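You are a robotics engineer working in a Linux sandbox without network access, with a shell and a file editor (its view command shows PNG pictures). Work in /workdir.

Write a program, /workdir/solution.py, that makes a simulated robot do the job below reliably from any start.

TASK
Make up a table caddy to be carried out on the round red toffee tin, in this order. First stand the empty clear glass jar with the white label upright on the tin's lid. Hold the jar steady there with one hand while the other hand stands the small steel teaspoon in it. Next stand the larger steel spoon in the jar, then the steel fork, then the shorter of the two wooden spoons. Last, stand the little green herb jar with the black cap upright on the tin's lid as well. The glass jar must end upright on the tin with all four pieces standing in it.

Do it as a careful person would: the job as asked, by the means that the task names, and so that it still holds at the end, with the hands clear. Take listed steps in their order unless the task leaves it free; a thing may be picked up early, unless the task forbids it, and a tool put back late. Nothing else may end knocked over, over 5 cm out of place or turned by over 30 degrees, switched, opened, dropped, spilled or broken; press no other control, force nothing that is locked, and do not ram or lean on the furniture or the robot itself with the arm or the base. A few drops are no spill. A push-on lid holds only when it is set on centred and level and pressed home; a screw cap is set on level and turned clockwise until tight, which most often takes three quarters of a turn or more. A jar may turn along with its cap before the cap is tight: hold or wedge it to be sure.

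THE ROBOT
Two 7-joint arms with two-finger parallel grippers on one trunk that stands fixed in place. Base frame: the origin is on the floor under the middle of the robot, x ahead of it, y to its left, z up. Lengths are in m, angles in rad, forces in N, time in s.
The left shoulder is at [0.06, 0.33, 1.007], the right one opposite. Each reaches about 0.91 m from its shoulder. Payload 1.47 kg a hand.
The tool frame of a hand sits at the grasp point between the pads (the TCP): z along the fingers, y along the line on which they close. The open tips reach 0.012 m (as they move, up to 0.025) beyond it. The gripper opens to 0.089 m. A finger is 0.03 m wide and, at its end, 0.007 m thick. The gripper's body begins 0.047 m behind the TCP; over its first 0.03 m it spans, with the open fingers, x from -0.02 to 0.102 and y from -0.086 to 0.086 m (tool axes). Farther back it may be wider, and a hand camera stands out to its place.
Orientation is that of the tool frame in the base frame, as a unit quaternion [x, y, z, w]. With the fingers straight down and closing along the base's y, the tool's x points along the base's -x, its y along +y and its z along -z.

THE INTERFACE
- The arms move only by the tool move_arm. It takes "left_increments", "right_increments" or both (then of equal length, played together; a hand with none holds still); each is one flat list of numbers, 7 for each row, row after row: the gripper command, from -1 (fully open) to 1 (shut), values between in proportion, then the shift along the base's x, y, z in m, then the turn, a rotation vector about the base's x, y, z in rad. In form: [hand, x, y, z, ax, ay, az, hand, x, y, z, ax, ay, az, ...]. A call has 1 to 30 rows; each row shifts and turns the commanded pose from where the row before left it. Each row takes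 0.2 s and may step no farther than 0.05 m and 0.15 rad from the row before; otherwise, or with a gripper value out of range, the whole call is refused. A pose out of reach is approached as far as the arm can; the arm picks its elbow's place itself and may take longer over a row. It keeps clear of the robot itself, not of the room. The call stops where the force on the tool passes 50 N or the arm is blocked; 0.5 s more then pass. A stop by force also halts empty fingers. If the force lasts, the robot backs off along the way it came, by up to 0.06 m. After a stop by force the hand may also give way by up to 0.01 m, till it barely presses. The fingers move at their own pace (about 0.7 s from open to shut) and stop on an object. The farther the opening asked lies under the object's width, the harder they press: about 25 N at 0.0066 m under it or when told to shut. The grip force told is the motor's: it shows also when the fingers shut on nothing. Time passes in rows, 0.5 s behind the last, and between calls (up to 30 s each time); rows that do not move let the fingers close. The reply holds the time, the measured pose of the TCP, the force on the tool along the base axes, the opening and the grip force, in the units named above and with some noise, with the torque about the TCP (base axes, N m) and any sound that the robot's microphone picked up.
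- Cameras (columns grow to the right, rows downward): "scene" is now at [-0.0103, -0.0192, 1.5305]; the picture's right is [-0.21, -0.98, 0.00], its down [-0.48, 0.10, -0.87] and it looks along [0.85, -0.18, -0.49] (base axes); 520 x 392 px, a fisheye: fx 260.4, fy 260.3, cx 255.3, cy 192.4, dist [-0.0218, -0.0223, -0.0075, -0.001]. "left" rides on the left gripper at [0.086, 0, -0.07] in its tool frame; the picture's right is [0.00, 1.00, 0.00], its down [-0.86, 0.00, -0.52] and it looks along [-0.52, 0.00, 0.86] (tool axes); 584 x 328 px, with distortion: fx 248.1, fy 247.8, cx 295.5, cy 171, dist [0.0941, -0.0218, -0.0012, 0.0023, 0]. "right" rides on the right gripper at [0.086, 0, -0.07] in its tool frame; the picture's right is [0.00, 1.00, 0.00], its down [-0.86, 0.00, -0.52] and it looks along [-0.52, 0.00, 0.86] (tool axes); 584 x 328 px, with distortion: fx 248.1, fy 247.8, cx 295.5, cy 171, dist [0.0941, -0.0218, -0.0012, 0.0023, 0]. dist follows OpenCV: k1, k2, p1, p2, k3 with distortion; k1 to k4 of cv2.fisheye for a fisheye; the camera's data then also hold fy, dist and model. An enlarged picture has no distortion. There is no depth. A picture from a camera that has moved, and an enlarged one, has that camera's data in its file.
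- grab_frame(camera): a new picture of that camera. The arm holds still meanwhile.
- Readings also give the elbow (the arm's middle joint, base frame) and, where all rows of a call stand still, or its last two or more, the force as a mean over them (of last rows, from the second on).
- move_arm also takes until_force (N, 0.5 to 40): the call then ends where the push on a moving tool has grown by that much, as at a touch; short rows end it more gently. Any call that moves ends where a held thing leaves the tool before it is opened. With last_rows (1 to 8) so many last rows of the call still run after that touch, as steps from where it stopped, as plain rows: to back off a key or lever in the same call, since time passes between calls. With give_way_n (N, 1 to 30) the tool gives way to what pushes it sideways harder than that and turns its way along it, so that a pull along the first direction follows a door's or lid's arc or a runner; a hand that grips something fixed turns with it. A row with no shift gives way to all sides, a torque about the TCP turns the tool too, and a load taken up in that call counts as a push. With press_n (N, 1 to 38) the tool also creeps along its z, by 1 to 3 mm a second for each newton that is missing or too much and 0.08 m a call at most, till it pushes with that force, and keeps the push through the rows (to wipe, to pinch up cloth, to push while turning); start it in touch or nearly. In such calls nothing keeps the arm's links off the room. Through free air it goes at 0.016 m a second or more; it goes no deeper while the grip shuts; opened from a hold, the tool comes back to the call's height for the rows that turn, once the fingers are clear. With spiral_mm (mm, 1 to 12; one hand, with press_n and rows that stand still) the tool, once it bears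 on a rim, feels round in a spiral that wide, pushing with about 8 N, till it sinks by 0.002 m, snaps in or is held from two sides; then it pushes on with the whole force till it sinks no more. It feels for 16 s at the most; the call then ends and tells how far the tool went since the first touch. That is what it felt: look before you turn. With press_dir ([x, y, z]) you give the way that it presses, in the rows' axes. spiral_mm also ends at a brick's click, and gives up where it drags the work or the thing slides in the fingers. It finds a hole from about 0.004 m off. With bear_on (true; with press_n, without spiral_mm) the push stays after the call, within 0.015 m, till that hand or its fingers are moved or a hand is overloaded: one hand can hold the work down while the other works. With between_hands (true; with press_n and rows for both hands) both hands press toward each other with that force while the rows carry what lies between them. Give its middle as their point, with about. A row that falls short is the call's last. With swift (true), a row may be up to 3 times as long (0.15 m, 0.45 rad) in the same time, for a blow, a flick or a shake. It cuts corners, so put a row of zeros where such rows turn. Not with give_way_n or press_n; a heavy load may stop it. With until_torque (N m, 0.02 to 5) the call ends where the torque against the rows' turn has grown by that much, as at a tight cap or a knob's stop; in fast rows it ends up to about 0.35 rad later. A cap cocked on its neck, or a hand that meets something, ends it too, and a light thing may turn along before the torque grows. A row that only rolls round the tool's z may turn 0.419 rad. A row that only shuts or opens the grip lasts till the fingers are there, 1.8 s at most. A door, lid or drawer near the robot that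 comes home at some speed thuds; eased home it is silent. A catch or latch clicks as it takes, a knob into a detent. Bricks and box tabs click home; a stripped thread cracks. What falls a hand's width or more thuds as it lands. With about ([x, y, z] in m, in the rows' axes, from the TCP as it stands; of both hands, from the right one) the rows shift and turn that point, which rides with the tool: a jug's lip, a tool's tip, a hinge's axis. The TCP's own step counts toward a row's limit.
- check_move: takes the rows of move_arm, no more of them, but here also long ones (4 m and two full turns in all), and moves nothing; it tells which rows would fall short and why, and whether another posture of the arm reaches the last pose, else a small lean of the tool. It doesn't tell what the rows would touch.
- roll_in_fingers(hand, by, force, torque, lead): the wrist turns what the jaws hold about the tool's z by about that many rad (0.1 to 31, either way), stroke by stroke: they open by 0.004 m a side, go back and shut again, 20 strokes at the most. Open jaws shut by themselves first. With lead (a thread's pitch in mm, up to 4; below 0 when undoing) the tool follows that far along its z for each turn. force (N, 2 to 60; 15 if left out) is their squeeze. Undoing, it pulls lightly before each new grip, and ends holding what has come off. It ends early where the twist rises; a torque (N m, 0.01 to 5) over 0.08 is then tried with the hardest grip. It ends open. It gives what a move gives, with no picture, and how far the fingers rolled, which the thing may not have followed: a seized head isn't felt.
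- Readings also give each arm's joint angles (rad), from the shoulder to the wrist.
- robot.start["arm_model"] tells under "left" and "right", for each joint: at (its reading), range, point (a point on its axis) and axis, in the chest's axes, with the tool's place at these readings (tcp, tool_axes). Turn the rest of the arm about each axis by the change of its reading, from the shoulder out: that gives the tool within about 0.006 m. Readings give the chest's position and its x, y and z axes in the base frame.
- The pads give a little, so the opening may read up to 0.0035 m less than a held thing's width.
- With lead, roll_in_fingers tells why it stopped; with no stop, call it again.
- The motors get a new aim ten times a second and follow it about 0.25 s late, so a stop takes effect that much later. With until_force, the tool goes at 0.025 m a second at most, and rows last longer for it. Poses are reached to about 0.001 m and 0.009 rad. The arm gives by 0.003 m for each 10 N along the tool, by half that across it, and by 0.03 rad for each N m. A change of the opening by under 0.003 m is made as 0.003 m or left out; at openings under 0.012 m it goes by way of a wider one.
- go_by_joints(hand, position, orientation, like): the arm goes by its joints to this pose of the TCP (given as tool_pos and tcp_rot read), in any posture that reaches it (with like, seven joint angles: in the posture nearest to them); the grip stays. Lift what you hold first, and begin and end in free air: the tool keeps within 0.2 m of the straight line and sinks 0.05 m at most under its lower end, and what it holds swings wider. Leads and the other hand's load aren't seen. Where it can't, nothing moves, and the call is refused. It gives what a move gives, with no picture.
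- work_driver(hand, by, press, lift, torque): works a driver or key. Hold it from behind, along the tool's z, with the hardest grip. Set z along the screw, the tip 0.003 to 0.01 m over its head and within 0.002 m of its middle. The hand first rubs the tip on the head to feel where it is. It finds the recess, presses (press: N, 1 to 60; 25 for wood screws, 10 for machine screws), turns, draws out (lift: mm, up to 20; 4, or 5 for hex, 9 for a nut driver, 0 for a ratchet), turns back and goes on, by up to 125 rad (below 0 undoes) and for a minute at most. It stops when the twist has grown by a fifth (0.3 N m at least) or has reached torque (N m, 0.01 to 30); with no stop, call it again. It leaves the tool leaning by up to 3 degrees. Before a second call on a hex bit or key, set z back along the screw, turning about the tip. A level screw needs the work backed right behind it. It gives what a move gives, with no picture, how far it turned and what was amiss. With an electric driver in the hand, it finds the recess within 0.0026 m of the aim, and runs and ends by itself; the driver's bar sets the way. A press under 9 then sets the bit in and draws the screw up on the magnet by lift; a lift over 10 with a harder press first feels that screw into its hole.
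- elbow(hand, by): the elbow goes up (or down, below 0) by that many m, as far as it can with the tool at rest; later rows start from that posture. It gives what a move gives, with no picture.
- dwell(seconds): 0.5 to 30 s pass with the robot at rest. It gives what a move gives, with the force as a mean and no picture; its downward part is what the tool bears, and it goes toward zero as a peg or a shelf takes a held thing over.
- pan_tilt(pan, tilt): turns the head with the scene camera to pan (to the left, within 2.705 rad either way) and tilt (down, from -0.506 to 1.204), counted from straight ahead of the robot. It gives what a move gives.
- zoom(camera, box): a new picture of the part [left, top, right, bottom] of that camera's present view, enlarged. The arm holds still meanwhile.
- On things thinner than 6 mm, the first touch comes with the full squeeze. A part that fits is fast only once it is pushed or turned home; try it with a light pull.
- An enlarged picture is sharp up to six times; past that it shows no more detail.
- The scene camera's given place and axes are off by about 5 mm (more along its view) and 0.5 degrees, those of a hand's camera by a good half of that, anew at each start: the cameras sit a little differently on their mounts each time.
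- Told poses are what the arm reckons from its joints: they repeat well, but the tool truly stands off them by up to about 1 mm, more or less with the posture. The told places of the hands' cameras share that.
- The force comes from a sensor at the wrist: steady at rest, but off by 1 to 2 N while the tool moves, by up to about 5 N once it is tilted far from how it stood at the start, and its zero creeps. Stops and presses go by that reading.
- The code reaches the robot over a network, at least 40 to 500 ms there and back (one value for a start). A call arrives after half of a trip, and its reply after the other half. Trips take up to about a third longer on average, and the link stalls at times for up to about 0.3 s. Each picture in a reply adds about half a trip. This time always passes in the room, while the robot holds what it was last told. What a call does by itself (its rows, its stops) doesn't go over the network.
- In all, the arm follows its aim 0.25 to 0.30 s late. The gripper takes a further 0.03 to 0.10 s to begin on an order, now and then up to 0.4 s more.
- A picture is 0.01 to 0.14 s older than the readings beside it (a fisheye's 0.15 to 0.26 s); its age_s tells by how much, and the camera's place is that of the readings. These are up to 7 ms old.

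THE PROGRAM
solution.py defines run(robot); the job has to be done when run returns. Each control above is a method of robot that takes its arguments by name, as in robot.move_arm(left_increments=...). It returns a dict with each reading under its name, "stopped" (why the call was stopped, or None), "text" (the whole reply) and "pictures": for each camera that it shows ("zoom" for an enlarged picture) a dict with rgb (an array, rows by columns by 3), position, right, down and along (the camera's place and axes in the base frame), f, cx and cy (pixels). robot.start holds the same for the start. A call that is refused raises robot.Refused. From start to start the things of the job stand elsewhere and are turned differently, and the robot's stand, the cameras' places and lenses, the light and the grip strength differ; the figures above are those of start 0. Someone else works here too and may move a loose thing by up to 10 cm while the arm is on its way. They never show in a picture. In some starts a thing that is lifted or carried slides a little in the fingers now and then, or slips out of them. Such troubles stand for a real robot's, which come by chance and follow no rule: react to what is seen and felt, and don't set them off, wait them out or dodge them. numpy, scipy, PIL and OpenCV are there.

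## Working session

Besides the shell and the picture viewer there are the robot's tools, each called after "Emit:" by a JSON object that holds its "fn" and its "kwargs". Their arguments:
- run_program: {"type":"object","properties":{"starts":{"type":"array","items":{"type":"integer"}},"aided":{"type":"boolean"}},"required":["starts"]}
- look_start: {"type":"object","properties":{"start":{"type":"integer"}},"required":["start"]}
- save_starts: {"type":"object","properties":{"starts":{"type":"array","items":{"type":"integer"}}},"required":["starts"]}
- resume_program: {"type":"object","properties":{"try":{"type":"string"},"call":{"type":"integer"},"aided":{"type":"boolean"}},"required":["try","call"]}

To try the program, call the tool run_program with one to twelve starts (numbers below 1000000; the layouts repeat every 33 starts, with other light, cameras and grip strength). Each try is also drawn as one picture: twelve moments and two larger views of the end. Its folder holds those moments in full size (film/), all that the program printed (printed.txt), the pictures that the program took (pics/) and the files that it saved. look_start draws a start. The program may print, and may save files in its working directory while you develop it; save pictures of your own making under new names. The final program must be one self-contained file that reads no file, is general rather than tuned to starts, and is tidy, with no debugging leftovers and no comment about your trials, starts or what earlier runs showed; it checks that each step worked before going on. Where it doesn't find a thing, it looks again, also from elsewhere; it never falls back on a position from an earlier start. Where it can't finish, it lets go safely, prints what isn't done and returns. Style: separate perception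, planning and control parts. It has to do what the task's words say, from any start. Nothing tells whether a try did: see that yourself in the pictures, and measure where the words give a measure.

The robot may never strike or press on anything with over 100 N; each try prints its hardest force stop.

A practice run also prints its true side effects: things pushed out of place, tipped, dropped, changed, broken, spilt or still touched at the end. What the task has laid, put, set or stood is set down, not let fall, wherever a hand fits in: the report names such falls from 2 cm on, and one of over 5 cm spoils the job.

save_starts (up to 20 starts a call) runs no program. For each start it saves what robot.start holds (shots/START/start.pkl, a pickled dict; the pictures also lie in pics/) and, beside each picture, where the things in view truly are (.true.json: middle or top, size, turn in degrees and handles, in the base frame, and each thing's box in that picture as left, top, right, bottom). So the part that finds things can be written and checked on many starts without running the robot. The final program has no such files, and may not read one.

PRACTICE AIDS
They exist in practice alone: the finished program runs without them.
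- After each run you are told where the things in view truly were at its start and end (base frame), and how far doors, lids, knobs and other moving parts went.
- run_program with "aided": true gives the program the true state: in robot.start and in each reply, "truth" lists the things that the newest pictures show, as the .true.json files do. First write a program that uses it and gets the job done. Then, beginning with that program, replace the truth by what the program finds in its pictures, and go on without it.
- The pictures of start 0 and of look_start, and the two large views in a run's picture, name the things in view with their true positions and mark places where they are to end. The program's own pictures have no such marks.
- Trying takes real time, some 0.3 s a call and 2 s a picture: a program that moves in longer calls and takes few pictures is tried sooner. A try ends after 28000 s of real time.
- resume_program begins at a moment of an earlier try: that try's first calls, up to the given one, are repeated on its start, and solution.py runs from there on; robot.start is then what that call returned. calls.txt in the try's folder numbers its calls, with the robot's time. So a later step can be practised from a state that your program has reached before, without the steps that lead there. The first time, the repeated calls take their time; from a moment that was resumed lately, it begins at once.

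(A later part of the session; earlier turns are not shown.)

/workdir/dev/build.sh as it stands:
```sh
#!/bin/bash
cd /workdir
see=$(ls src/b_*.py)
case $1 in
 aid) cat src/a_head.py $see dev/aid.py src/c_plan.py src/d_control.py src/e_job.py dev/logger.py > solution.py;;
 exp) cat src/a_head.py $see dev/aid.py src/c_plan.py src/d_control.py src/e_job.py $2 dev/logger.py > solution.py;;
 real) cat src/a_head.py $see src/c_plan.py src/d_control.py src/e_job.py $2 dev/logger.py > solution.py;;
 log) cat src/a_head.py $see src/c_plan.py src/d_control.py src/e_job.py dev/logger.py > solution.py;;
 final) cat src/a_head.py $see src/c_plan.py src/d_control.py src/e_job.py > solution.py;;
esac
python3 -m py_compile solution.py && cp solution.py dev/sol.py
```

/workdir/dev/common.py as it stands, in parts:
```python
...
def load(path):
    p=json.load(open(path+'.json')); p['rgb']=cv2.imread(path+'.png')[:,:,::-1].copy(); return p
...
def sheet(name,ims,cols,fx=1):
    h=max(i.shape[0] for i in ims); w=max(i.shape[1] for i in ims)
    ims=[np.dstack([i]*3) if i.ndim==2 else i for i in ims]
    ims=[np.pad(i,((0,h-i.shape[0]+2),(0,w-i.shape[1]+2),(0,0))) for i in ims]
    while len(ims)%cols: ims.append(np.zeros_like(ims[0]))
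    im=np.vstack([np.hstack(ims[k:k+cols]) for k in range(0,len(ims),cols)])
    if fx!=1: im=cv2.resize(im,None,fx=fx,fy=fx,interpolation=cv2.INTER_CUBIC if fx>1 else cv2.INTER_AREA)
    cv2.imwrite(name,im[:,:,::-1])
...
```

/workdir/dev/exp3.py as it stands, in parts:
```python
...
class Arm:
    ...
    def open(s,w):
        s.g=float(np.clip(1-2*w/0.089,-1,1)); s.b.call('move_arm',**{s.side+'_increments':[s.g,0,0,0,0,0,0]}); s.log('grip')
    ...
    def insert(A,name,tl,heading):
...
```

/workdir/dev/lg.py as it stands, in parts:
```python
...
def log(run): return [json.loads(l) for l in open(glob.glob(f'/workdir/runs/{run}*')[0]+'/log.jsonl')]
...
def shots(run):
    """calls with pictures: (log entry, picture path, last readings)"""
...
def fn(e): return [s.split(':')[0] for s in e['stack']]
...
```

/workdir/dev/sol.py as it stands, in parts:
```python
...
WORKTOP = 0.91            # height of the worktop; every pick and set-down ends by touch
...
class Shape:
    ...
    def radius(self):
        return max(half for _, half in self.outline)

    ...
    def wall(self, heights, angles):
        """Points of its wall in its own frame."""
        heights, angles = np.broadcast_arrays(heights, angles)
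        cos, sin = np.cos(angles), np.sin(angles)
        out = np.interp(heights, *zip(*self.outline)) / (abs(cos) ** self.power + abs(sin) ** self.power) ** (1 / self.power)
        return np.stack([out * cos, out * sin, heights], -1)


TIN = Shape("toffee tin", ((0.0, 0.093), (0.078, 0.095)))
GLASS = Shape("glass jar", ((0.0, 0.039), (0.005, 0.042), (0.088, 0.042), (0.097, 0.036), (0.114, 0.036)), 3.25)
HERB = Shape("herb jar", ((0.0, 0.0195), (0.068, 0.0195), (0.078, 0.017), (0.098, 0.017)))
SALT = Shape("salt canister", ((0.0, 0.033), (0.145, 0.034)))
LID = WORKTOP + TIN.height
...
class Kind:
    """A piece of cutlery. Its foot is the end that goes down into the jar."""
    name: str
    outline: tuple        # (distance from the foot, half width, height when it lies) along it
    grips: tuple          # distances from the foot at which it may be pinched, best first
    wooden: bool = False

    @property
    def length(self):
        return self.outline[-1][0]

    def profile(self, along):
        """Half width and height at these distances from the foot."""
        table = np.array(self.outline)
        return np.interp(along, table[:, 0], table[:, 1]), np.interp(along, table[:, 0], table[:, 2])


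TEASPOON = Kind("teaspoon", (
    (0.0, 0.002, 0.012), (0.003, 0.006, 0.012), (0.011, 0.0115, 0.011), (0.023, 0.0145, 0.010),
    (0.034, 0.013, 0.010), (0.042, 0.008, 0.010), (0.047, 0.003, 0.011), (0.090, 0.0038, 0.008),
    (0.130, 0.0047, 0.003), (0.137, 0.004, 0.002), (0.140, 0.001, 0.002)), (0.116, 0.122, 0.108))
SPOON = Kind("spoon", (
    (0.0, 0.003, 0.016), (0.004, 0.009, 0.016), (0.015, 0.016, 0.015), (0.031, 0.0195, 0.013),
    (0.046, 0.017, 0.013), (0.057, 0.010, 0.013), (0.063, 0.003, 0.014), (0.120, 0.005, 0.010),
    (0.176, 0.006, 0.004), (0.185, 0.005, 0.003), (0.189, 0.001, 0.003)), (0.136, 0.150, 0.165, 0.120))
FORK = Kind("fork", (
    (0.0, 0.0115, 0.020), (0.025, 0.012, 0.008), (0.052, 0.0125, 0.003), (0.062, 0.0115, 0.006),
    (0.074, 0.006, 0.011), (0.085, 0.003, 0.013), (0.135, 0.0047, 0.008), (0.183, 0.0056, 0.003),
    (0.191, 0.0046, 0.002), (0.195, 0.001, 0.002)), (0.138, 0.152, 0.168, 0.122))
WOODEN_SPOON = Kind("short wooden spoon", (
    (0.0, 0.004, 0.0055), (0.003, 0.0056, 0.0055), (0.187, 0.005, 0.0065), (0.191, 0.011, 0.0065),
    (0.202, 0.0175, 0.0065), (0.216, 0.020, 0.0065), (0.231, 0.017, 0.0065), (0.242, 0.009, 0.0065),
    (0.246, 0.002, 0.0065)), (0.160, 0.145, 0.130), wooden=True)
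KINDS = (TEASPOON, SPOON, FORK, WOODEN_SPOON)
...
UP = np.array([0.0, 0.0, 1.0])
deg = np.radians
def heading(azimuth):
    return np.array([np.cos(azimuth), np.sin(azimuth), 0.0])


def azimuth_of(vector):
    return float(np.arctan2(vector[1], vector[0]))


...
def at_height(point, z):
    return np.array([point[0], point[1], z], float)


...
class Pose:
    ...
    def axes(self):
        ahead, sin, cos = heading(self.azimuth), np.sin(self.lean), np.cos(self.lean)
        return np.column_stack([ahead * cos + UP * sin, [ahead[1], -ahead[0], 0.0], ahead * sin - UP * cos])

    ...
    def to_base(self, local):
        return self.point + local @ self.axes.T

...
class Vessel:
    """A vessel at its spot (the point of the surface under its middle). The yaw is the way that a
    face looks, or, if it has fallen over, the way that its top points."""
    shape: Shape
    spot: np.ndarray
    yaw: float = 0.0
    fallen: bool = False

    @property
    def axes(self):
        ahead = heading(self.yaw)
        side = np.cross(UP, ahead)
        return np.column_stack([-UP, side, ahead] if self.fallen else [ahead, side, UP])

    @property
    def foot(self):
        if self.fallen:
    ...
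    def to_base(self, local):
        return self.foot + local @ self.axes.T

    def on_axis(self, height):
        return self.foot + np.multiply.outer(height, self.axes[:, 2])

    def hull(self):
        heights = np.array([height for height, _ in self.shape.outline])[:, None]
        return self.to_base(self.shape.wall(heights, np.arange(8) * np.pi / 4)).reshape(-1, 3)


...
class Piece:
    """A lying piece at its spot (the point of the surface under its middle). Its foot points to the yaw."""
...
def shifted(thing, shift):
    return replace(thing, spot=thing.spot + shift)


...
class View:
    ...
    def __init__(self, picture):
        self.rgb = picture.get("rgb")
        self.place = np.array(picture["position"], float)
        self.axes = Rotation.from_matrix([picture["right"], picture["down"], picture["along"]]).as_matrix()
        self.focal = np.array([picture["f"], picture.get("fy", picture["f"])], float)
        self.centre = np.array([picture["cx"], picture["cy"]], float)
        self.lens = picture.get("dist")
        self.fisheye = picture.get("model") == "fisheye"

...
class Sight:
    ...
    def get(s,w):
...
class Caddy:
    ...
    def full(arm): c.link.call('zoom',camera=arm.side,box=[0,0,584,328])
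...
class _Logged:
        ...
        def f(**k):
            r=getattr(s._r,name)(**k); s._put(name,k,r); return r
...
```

View /workdir/dev/v.png

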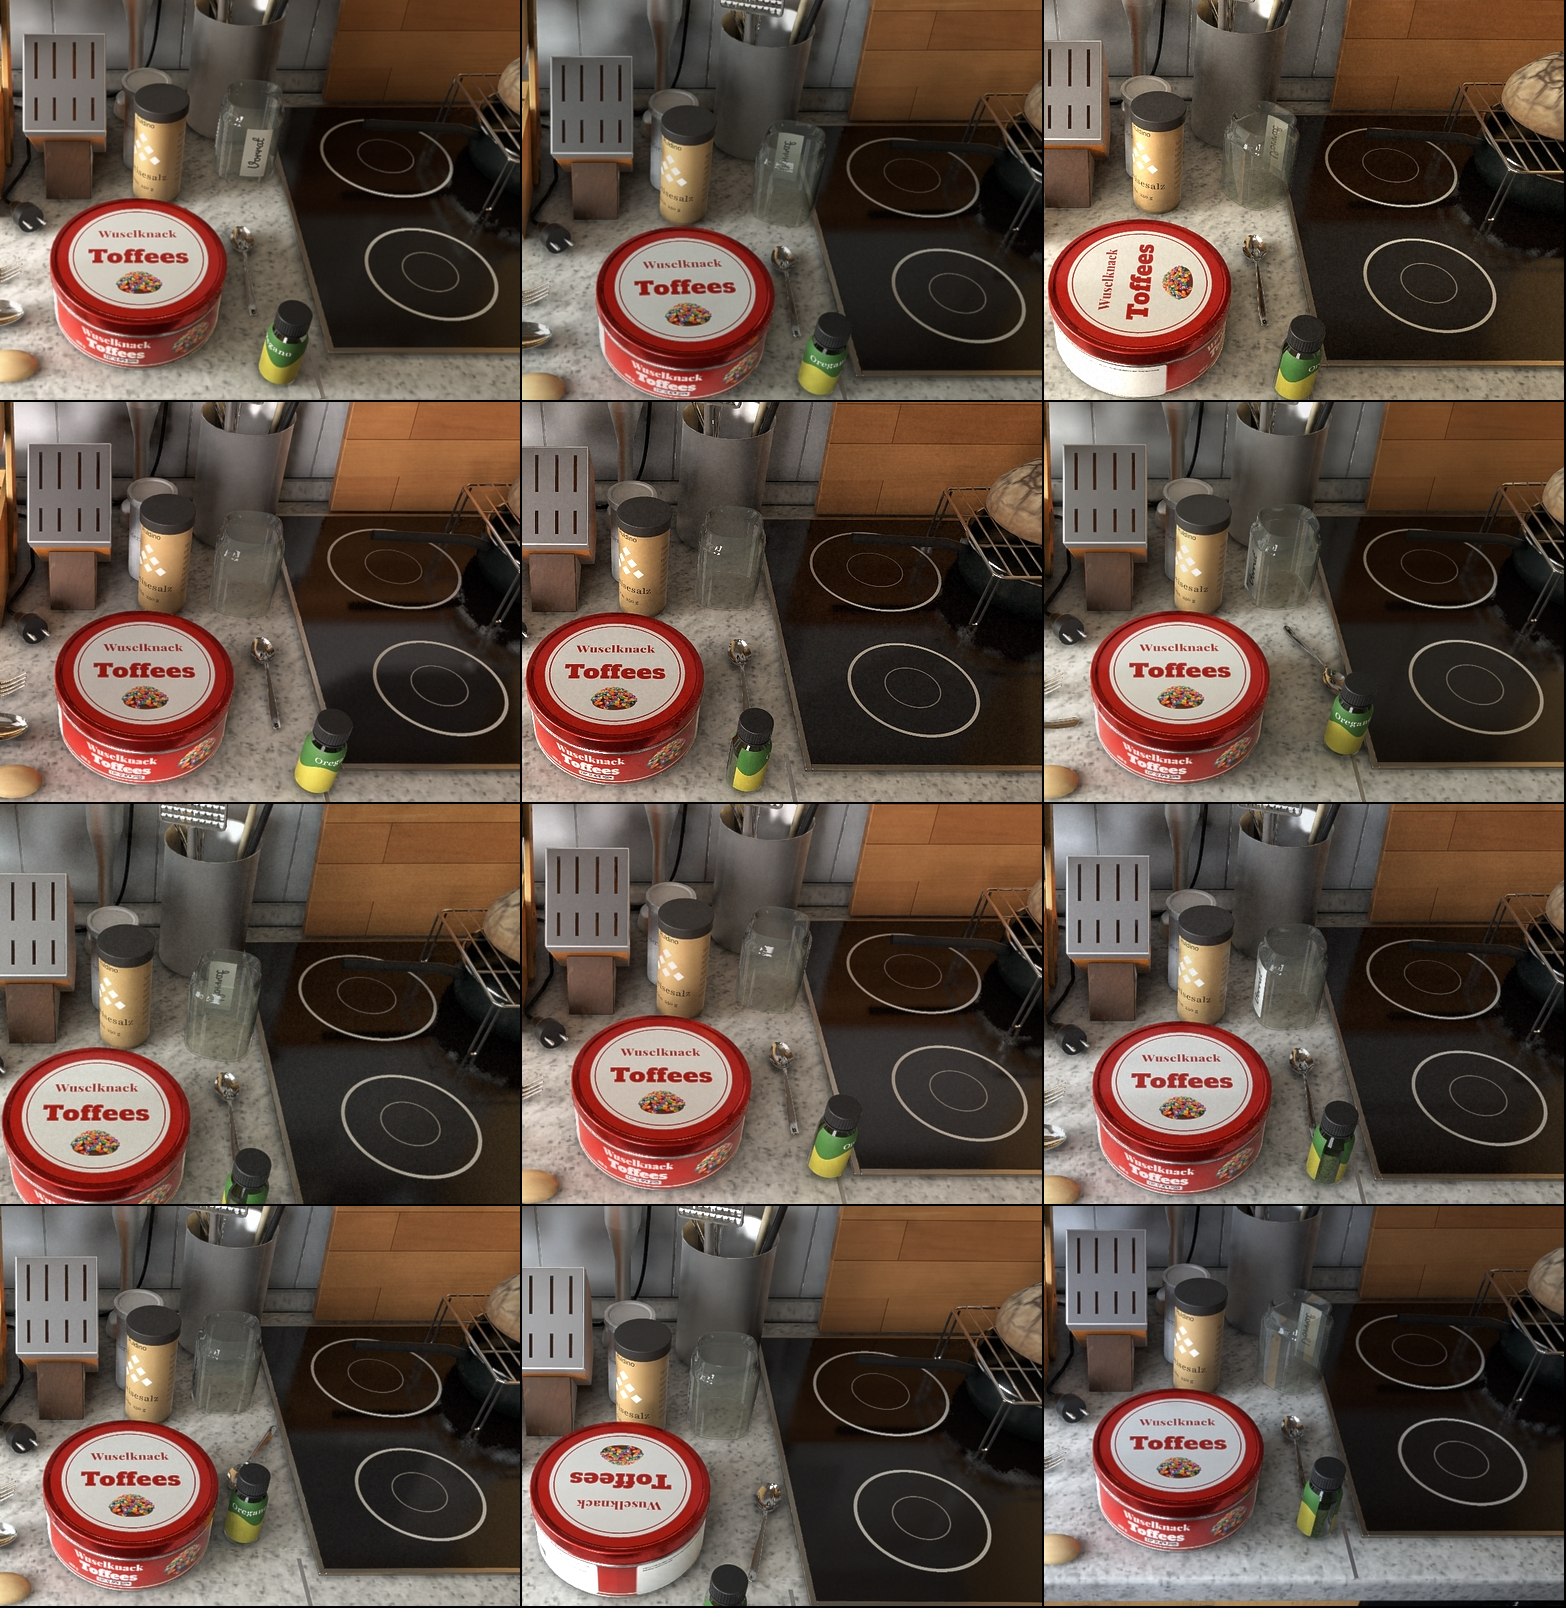

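View /workdir/dev/v2.png

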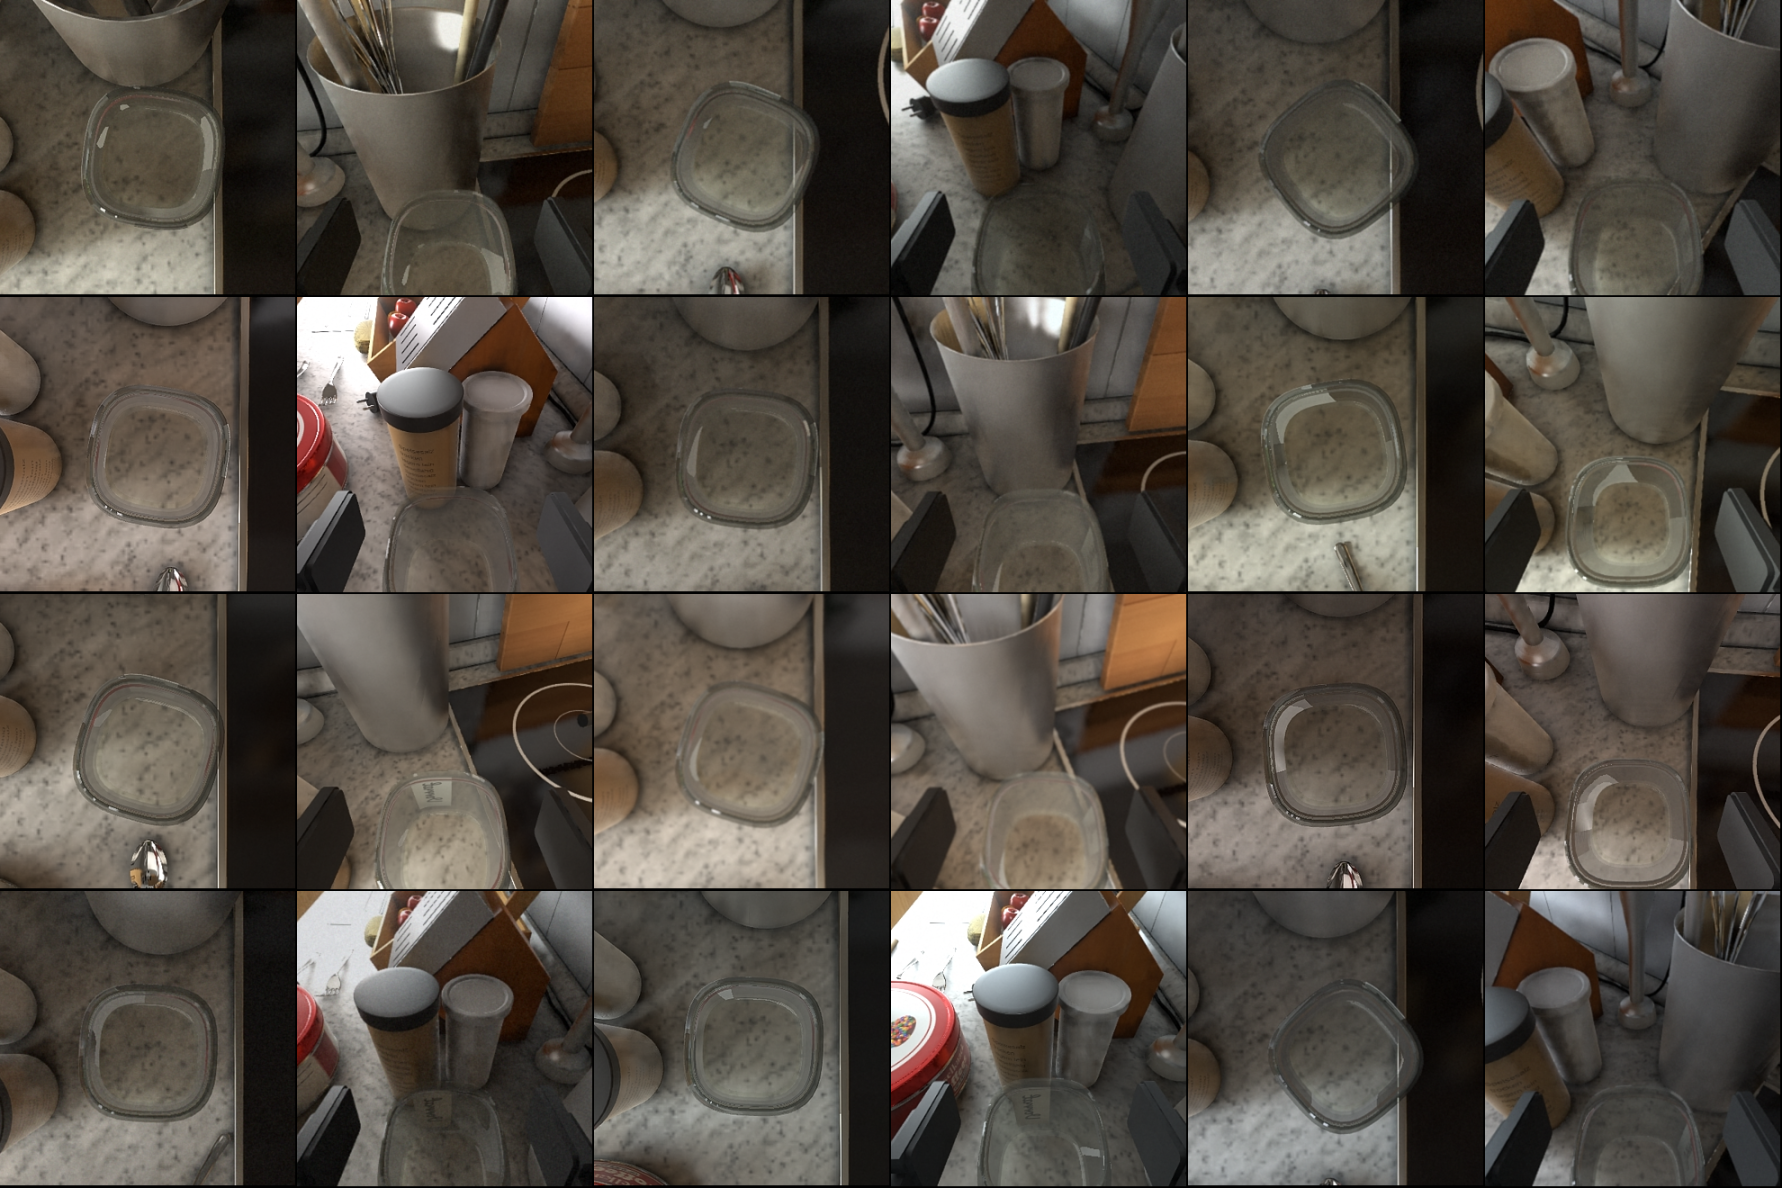

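```bash
cd /workdir/dev; cat > data.py <<'E'
"""all logged pictures as pinhole pictures with the truth known at that time"""
import sys,glob,pickle,os
from common import *
from lg import *
def pinhole(p):
    if p.get('dist') is None or p.get('model')=='fisheye': return p
    K=np.array([[p['f'],0,p['cx']],[0,p['fy'],p['cy']],[0,0,1]]); K2=np.array([[255.9,0,296.8],[0,255.9,169.8],[0,0,1]])
    m=cv2.initUndistortRectifyMap(K,np.array(p['dist'],float),None,K2,(584,327),cv2.CV_32FC2)[0]
    return dict(p,rgb=cv2.remap(p['rgb'],m,None,cv2.INTER_CUBIC,borderMode=cv2.BORDER_REPLICATE),f=255.9,fy=255.9,cx=296.8,cy=169.8,dist=None)
def records(run):
    out=[]; T={}; byn={e['n']:(p,l) for e,p,l in shots(run)}
    for e in log(run):
        seen=set()
        for t in e.get('truth',[]):
            if 'centre' in t: T[t['name']]=t; seen.add(t['name'])
            elif 'top' in t: T[t['name']+' top']=t
        if e['n'] in byn:
            p,l=byn[e['n']]; out.append(dict(run=run,n=e['n'],cam=e['args']['camera'],box=e['args'].get('box'),path=p,fn=fn(e),T=dict(T),seen=seen,last={k:v for k,v in l.items() if k!='truth'}))
    return out
def pic(r): return pinhole(load(r['path']))
def runs(*pre): return [d.split('/')[-1] for p in pre for d in sorted(glob.glob(f'/workdir/runs/{p}*'))]
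def allrec(*pre): return [r for run in runs(*pre) for r in records(run)]
E
cat > /tmp/a.py <<'E'
import sys; sys.path.insert(0,'/workdir/dev')
from data import *
ims=[]
for run in runs('011')[1::3]:
    r=records(run)[1]; rgb=pic(r)['rgb'][40:420,:400]; L=np.log(rgb.astype(np.float32)+8)
    t=cv2.GaussianBlur(L[...,1]-0.35*L[...,0]-0.65*L[...,2],(0,0),2); t-=np.median(t)
    g=cv2.GaussianBlur(L,(0,0),0.8); gx=cv2.Scharr(g,-1,1,0)/32; gy=cv2.Scharr(g,-1,0,1)/32
    J=cv2.GaussianBlur(np.dstack([(gx*gx-gy*gy).mean(2),2*(gx*gy).mean(2),(gx*gx+gy*gy).mean(2)]),(0,0),1.0)
    print(np.sqrt(np.percentile(J[...,2],[10,25,50,75,90])).round(4))
    o=[]
    for fl in (0.01,0.05):
        F=J[...,:2]/(J[...,2:]+fl**2); F=cv2.GaussianBlur(F,(0,0),1.0)
        hsv=np.dstack([(np.arctan2(F[...,1],F[...,0])+np.pi)*90/np.pi,np.full(F.shape[:2],255),np.clip(np.linalg.norm(F,axis=2)*300,0,255)]).astype(np.uint8); o.append(cv2.cvtColor(hsv,cv2.COLOR_HSV2RGB))
    ims+=[rgb,np.clip(128+t*2000,0,255).astype(np.uint8),*o]
sheet('/workdir/dev/v.png',ims,4)
E
python3 /tmp/a.py
```

```text
[0.0103 0.0195 0.0422 0.1024 0.2144]
[0.0153 0.0255 0.0461 0.1031 0.2337]
[0.0104 0.0188 0.0392 0.098  0.2057]
[0.0074 0.0132 0.0322 0.0878 0.2078]
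```

View /workdir/dev/v.png

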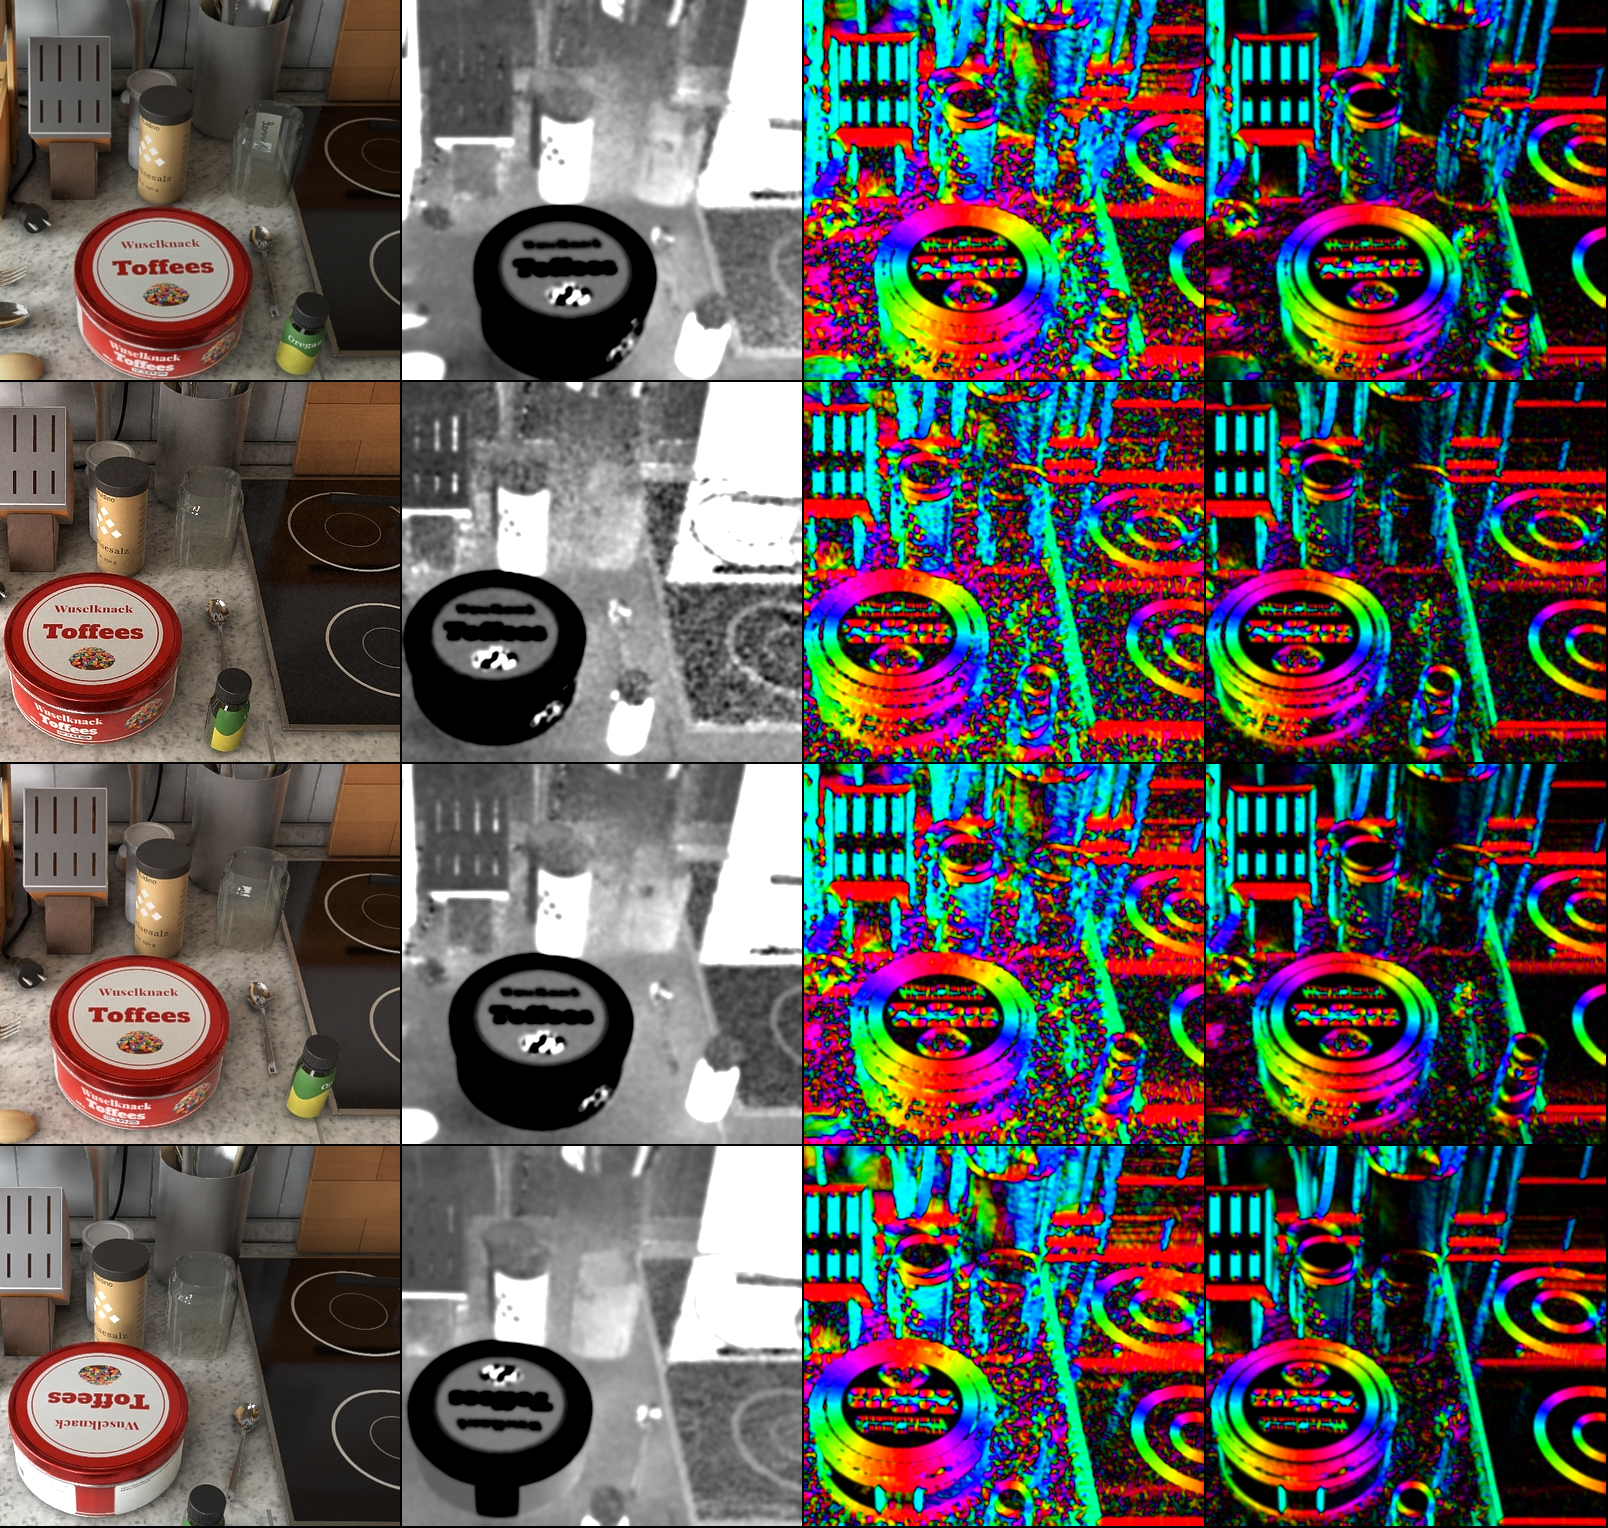

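```bash
cd /workdir; cat > src/b_see.py <<'E'

# ======================================================================================
# Perception: pictures and their layers
# ======================================================================================


def smooth(image, sigma):
    return cv2.GaussianBlur(image, (0, 0), sigma)


def ramp(values, low, high):
    return np.clip((values - low) / (high - low), 0.0, 1.0)


class View:
    """An enlarged, and so undistorted, picture with its camera."""

    def __init__(self, picture):
        self.place = np.array(picture["position"], float)
        self.axes = Rotation.from_matrix([picture["right"], picture["down"], picture["along"]]).as_matrix()
        self.focal, self.centre = picture["f"], np.array([picture["cx"], picture["cy"]], np.float32)
        self.scale = self.focal / (self.place[2] - WORKTOP)       # about so many pixels to a metre
        self.rgb = np.ascontiguousarray(picture["rgb"], np.uint8)
        self.colour = np.log(smooth(self.rgb.astype(np.float32), 0.7) + 8)
        pixels = self.colour[::4, ::4].reshape(-1, 3)
        lit = pixels[pixels.mean(1) > np.median(pixels.mean(1))]
        self.colour -= np.median(lit[np.ptp(lit, axis=1) <= np.median(np.ptp(lit, axis=1))], axis=0)
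        self.visible = np.ones(self.rgb.shape[:2], np.float32)
        self.layers = {}

    def to_camera(self, points):
        return ((points - self.place) @ self.axes.T).astype(np.float32)

    def project(self, points):
        seen = self.to_camera(points)
        return seen[..., :2] * (self.focal / np.maximum(seen[..., 2:], 0.01)) + self.centre

    def shows(self, point, margin=0.0):
        pixel, (height, width) = self.project(point), self.visible.shape
        return bool(np.all(np.abs(pixel - [width / 2, height / 2]) < np.array([width, height]) / 2 + margin * self.scale))

    def hide(self, points):
        """Leave out of account what lies within the outline of these points."""
        outline = cv2.convexHull(np.round(self.project(points)).astype(np.int32))
        cv2.fillConvexPoly(self.visible, outline, 0.0)
        cv2.polylines(self.visible, [outline], True, 0.0, 5)
        self.layers = {key: layer for key, layer in self.layers.items() if callable(key)}

    def layer(self, draw, blur):
        """What a function draws from the picture, blurred by a length. The last channel is its visibility."""
        if draw not in self.layers:
            self.layers[draw] = draw(self)
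        if (draw, blur) not in self.layers:
            layer = np.dstack([self.layers[draw], np.ones_like(self.visible)]).astype(np.float32)
            self.layers[draw, blur] = smooth(layer * self.visible[..., None], max(blur * self.scale, 0.3))
        return self.layers[draw, blur]


def edges(view, least=0.05):
    """The direction of edges as a doubled angle, which counts a step up like a step down."""
    across, down = (cv2.Scharr(view.colour, -1, *order) / 32 for order in ((1, 0), (0, 1)))
    tensor = smooth(np.dstack([part.mean(2) for part in (down ** 2 - across ** 2, -2 * across * down,
                                                         down ** 2 + across ** 2)]), 0.8)
    return tensor[..., :2] / (tensor[..., 2:] + least ** 2)


def faint_edges(view):
    return edges(view, 0.02)


def red(view):
    r, g, b = cv2.split(view.colour)
    return ramp(r - np.maximum(g, b), 0.1, 1.0) * ramp(g - b, 0.6, 0.3)


def green(view):
    r, g, b = cv2.split(view.colour)
    return ramp(g - b, 0.15, 0.45) * ramp(g - r, -0.2, -0.05)


def tan(view):
    r, g, b = cv2.split(view.colour)
    return ramp(r - b, 0.15, 0.45) * ramp(r - g, 0.6, 0.45) * ramp(r - g, 0.02, 0.1)


def dark(view):
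    return ramp(view.colour.max(2), -0.4, -0.9)


def tinted(view):
    """Glass gives what lies behind it a slight cast of green."""
    tint = smooth(view.colour @ np.float32([-0.35, 1.0, -0.65]), 1.5)
    return ramp(tint, -0.03, 0.07) * ramp(np.ptp(view.colour, axis=2), 0.45, 0.25)


def odd(view):
    """How far a pixel's colour is from that of the surface round it."""
    surface = cv2.medianBlur(view.rgb, int(0.03 * view.scale) * 2 + 1)
    change = np.log(smooth(view.rgb.astype(np.float32), 0.7) + 20) - np.log(surface.astype(np.float32) + 20)
    return ramp(np.abs(change).max(2) + np.ptp(change, axis=2), 0.1, 0.45)


# ======================================================================================
# Perception: how the things look
# ======================================================================================


@dataclass(frozen=True, eq=False)
class Cue:
    """Points at which a layer speaks for a thing (or against it, if the weight is below zero)."""
    layer: object
    weight: float
    points: np.ndarray
    tangents: np.ndarray = None


def line_cue(layer, weight, *lines):
    """A cue for edges along lines that are given by their points."""
    return Cue(layer, weight, np.concatenate([(line[1:] + line[:-1]) / 2 for line in lines]),
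               np.concatenate([np.diff(line, axis=0) for line in lines]))


def resampled(line, count, measure=None):
    """Points at even steps along a line, by its own length or by that of its picture."""
    run = np.r_[0.0, np.cumsum(np.linalg.norm(np.diff(line if measure is None else measure, axis=0), axis=1))]
    return np.column_stack([np.interp(np.linspace(0.0, run[-1], count), run, part) for part in line.T])


def silhouette(view, vessel, count=41):
    wall = vessel.hull(48)
    pixels = view.project(wall)
    corners = cv2.convexHull(pixels, returnPoints=False)[:, 0]
    corners = np.r_[corners, corners[0]]
    return resampled(wall[corners], count, pixels[corners])


def ring(vessel, height, share=1.0, count=25):
    points = vessel.shape.wall(height, np.linspace(0.0, 2 * np.pi, count))
    return vessel.to_base(points * [share, share, 1.0])


def body(view, vessel, low, high, shares):
    """Points between two heights that lie beside the axis, as seen, by these shares of the radius."""
    axis = vessel.on_axis(np.linspace(low, high, 5))
    beside = np.cross(vessel.axes[:, 2], axis[2] - view.place)
    beside *= vessel.shape.radius / max(np.linalg.norm(beside), 1e-9)
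    return np.concatenate([axis + side * share * beside for share in shares for side in (-1, 1)])


def tin_cues(view, tin):
    top = TIN.height
    return [Cue(red, 0.6, ring(tin, top, 0.9)), Cue(red, -0.6, ring(tin, top, 0.66)),
            line_cue(edges, 0.2, ring(tin, top, 0.79, 49)), line_cue(edges, 0.2, silhouette(view, tin))]


def glass_cues(view, glass):
    outline = silhouette(view, glass)
    middle = outline.mean(0)
    return [line_cue(faint_edges, 0.6, outline), line_cue(faint_edges, 0.4, ring(glass, GLASS.height - 0.001, 0.98)),
            line_cue(faint_edges, 0.2, ring(glass, 0.003, 0.95)),
            line_cue(faint_edges, -0.3, middle + 1.2 * (outline - middle)),
            Cue(tinted, 0.4, middle + 0.8 * (outline - middle)), Cue(tinted, -0.4, middle + 1.2 * (outline - middle))]


def herb_cues(view, herb):
    return [Cue(green, 0.5, body(view, herb, 0.01, 0.055, (0.25, 0.7))), Cue(green, -0.5, body(view, herb, 0.0, 0.09, (1.5,))),
            Cue(dark, 0.25, ring(herb, HERB.height, 0.6, 9)), Cue(green, -0.25, ring(herb, HERB.height, 0.6, 9)),
            line_cue(edges, 0.4, silhouette(view, herb)), line_cue(edges, 0.15, ring(herb, HERB.height))]


def salt_cues(view, salt):
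    return [Cue(tan, 0.3, body(view, salt, 0.02, 0.09, (0.25, 0.7))), Cue(tan, -0.3, body(view, salt, 0.0, 0.14, (1.35,))),
            Cue(tan, -0.3, ring(salt, SALT.height, 0.6, 9)),
            line_cue(edges, 0.4, silhouette(view, salt)), line_cue(edges, 0.3, ring(salt, SALT.height))]


def piece_cues(view, piece):
    kind, side = piece.kind, heading(piece.yaw + np.pi / 2)

    def lines(start, end, count, share=1.0, margin=0.0):
        along = np.linspace(start, end, count)
        beside = (share * kind.profile(along)[0] + margin)[:, None] * side
        return piece.spine(along) - beside, piece.spine(along) + beside

    head, handle = ((kind.neck, kind.length), (0.0, kind.neck)) if kind.wooden else ((0.0, kind.neck), (kind.neck, kind.length))
    beyond = [*lines(-0.02, -0.005, 3), *lines(kind.length + 0.005, kind.length + 0.02, 3)]
    flanks = lines(0.0, kind.length, 15, margin=0.008)
    stuff = tan if kind.wooden else odd
    return [line_cue(edges, 0.4, *lines(*handle, 11)), line_cue(edges, 0.3, *lines(*head, 11)),
            line_cue(edges, -0.15, *beyond), line_cue(edges, -0.3, *flanks),
            Cue(stuff, 0.25, np.concatenate(lines(*handle, 10, 0.4))), Cue(stuff, 0.3, np.concatenate(lines(*head, 10, 0.6))),
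            Cue(stuff, -0.15, np.concatenate(beyond)), Cue(stuff, -0.4, np.concatenate(flanks))]


def cues_of(view, thing):
    if isinstance(thing, Piece):
        return piece_cues(view, thing)
    return {TIN: tin_cues, GLASS: glass_cues, HERB: herb_cues, SALT: salt_cues}[thing.shape](view, thing)


# ======================================================================================
# Perception: finding the things
# ======================================================================================


def cue_ratings(view, cue, shifts, blur):
    """A cue's mean over what is visible of it, for each shift of its points."""
    points, moves = view.to_camera(cue.points), (shifts @ view.axes.T).astype(np.float32)
    zoom = np.float32(view.focal) / np.maximum(points[:, 2] + moves[:, 2:], 0.01)
    columns, rows = ((points[:, i] + moves[:, i:i + 1]) * zoom + view.centre[i] for i in (0, 1))
    samples = cv2.remap(view.layer(cue.layer, blur), columns, rows, cv2.INTER_LINEAR)
    factors = np.ones((len(points), 1), np.float32)
    if cue.tangents is not None:
        run = view.project(cue.points + cue.tangents / 2) - view.project(cue.points - cue.tangents / 2)
        angle = 2 * np.arctan2(run[:, 1], run[:, 0])
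        factors = np.column_stack([np.cos(angle), np.sin(angle)])
    total = np.einsum("spc,pc->s", samples[..., :-1], factors)
    return total / np.maximum(samples[..., -1].sum(1), 0.7 * len(points))


def ratings(view, cues, shifts, blur):
    return sum(cue.weight * cue_ratings(view, cue, shifts, blur) for cue in cues)


def level_grid(reach, step):
    offsets = np.arange(-round(reach / step), round(reach / step) + 1) * step
    return np.array([(x, y, 0.0) for x in offsets for y in offsets])


def best_fit(view, things, shifts, blur):
    """Of these things, each moved by any of the shifts, the one that fits best, with its rating."""
    table = np.array([ratings(view, cues_of(view, thing), shifts, blur) for thing in things])
    which, shift = np.unravel_index(table.argmax(), table.shape)
    return float(table[which, shift]), shifted(things[which], shifts[shift])


def refined(view, thing, reach=0.006):
    """The best fit near a thing's place and yaw, with its rating."""
    turns = np.linspace(-1.0, 1.0, 7) if thing.period else np.zeros(1)
    swing = 0.1 if isinstance(thing, Piece) else 0.25
    for step, blur, share in ((0.002, 0.0012, 1.0), (0.001, 0.0006, 0.4), (0.0004, 0.0006, 0.15)):
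        turned = [replace(thing, yaw=thing.yaw + turn) for turn in swing * share * turns]
        rating, thing = best_fit(view, turned, level_grid(reach, step), blur)
        reach = 1.5 * step
    return rating, thing


def sightings(view, examples, anchors, count=6):
    """The best fits of the examples, turned any way, in the squares round the anchors."""
    shifts, rough = level_grid(0.06, 0.005), []
    for example, anchor in product(examples, anchors):
        if view.shows(anchor, 0.05):
            step = 0.13 if isinstance(example, Piece) else 0.26
            yaws = np.arange(0.0, max(example.period - step / 2, 0.01), step)
            rough.append(best_fit(view, [replace(example, spot=anchor, yaw=yaw) for yaw in yaws], shifts, 0.002))
    rough.sort(key=lambda entry: -entry[0])
    return sorted((refined(view, thing) for _, thing in rough[:count]), key=lambda entry: -entry[0])
E
python3 - <<'E'
import re
s=open('/workdir/src/a_head.py').read()
s=s.replace('''    grips: tuple          # distances from the foot at which it may be pinched, best first
''','''    neck: float           # distance from the foot at which head and handle meet
    grips: tuple          # distances from the foot at which it may be pinched, best first
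''')
s=s.replace("(0.140, 0.001, 0.002)), (","(0.140, 0.001, 0.002)), 0.047, (").replace("(0.189, 0.001, 0.003)), (","(0.189, 0.001, 0.003)), 0.063, (").replace("(0.195, 0.001, 0.002)), (","(0.195, 0.001, 0.002)), 0.085, (").replace("(0.246, 0.002, 0.0065)), (","(0.246, 0.002, 0.0065)), 0.187, (")
s=s.replace('''    def hull(self):
        heights = np.array([height for height, _ in self.shape.outline])[:, None]
        return self.to_base(self.shape.wall(heights, np.arange(8) * np.pi / 4)).reshape(-1, 3)
''','''    def hull(self, sides=8):
        return self.to_base(self.shape.corners(sides))

    @property
    def period(self):
        """The turn after which it looks the same again."""
        return 2 * np.pi if self.fallen else np.pi / 2 if self.shape.power > 2 else 0.0
''')
s=s.replace('''        return np.stack([out * cos, out * sin, heights], -1)
''','''        return np.stack([out * cos, out * sin, heights], -1)

    @lru_cache(maxsize=None)
    def corners(self, sides):
        heights = np.array([height for height, _ in self.outline])[:, None]
        return self.wall(heights, np.arange(sides) * 2 * np.pi / sides).reshape(-1, 3)
''')
s=s.replace('''    yaw: float

    def spine''','''    yaw: float
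    period = 2 * np.pi

    def spine''')
open('/workdir/src/a_head.py','w').write(s)
E
dev/build.sh aid; cd dev; cat >> data.py <<'E'
import sol
from sol import *
NAMES={TIN:'tin of toffees',GLASS:'glass jar',HERB:'spice jar',SALT:'salt canister',**{k:k.name for k in KINDS}}
def true(r,w):
    t=r['T'].get(NAMES[w])
    if not t and w is SALT and 'salt lid' in r['T']: t=dict(r['T']['salt lid'],foot_top_z=[0.91])
    if not t: return None
    z=t['foot_top_z'][0]; spot=at_height(t['centre'],WORKTOP if z<0.96 else LID); yaw=deg(t['yaw'])
    if z>0.92 and not (abs(z-LID)<0.002 and isinstance(w,Shape)): return None
    if isinstance(w,Kind): return Piece(w,spot,yaw+(np.pi/2 if w.wooden else 0))
    if t.get('tilt',0)>60: return Vessel(w,spot,azimuth_of(np.array(t['centre'])-r['T']['glass jar top']['top']) if w is GLASS else yaw,True)
    return Vessel(w,spot,yaw)
def draw(v,im,thing,col=(0,255,255),k=1,neg=False):
    for c in cues_of(v,thing):
        if c.tangents is not None and (c.weight>0 or neg):
            for p in v.project(c.points): cv2.circle(im,tuple(int(x) for x in np.round(((p+0.5)*k-0.5)*16)),12,col,-1,cv2.LINE_AA,4)
def crop(v,things,half=0.07,size=300,centre=None):
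    c=centre if centre is not None else things[0].spot+(things[0].shape.height/2*UP if isinstance(things[0],Vessel) else 0)
    uv=v.project(c); h=half*v.focal/v.to_camera(c)[2]; k=size/2/h
    im=cv2.warpAffine(v.rgb,np.float32([[k,0,size/2-k*uv[0]],[0,k,size/2-k*uv[1]]]),(size,size),flags=cv2.INTER_CUBIC)
    im=np.clip(im.astype(float)*120/max(np.percentile(im,70),20),0,255).astype(np.uint8)
    for t,col in zip(things,((0,255,255),(255,0,255),(255,255,0))):
        for cu in cues_of(v,t):
            if cu.tangents is not None and cu.weight>0:
                for p in v.project(cu.points): cv2.circle(im,tuple(int(x) for x in np.round(((p-uv)*k+size/2)*16)),14,col,-1,cv2.LINE_AA,4)
    return im
E
cat > /tmp/a.py <<'E'
import sys; sys.path.insert(0,'/workdir/dev')
from data import *
R=records('011_start48'); ims=[]
for i,w,h in ((4,TIN,.11),(1,TIN,.13),(6,GLASS,.06),(7,GLASS,.07),(1,GLASS,.09),(1,HERB,.06),(8,HERB,.06),(1,SALT,.1),(9,TEASPOON,.08),(10,SPOON,.11),(10,FORK,.11),(10,WOODEN_SPOON,.13)):
    r=R[i]; v=View(pic(r)); t=true(r,w); s,f=refined(v,t,0.012); print(w.name,round(s,2),((f.spot-t.spot)*1e3).round(1),round(np.degrees(f.yaw-t.yaw),1),[round(float(cue_ratings(v,c,np.zeros((1,3)),0.0006)[0]),2) for c in cues_of(v,f)]); ims.append(crop(v,[f],h,420))
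sheet('/workdir/dev/v.png',ims,4)
E
python3 /tmp/a.py
```

```text
toffee tin 0.99 [3.  5.4 0. ] 0.0 [1.0, 0.0, 0.98, 0.97]
toffee tin 0.94 [0.4 2.4 0. ] 0.0 [0.99, 0.0, 0.97, 0.73]
glass jar 0.83 [3. 5. 0.] -2.9 [0.78, 0.87, 0.45, 0.13, 0.5, 0.57]
glass jar 0.82 [1.4 4.8 0. ] -4.1 [0.84, 0.85, 0.41, 0.34, 0.57, 0.56]
glass jar 0.76 [1.6 2.4 0. ] -6.4 [0.67, 0.52, 0.36, -0.02, 0.71, 0.51]
herb jar 0.86 [-1.2  2.4  0. ] 0.0 [0.87, 0.01, 1.0, 0.0, 0.37, 0.23]
herb jar 0.73 [4.6 4.  0. ] 0.0 [0.23, 0.0, 1.0, 0.0, 0.65, 0.73]
salt canister 0.61 [0.6 2.  0. ] 0.0 [0.74, 0.06, 0.0, 0.52, 0.68]
teaspoon 0.51 [0. 4. 0.] 0.8 [0.47, 0.44, -0.09, 0.05, 0.66, 0.78, 0.68, 0.26]
spoon 0.87 [3.6 0.  0. ] -0.5 [0.76, 0.59, -0.29, 0.17, 0.91, 0.81, 0.26, 0.1]
fork 0.94 [3.6 6.6 0. ] -0.5 [0.78, 0.7, -0.02, 0.09, 0.88, 0.77, 0.03, 0.02]
short wooden spoon 0.79 [3.4 0.4 0. ] 0.0 [0.49, 0.47, -0.26, 0.15, 0.78, 0.89, 0.01, 0.0]
```

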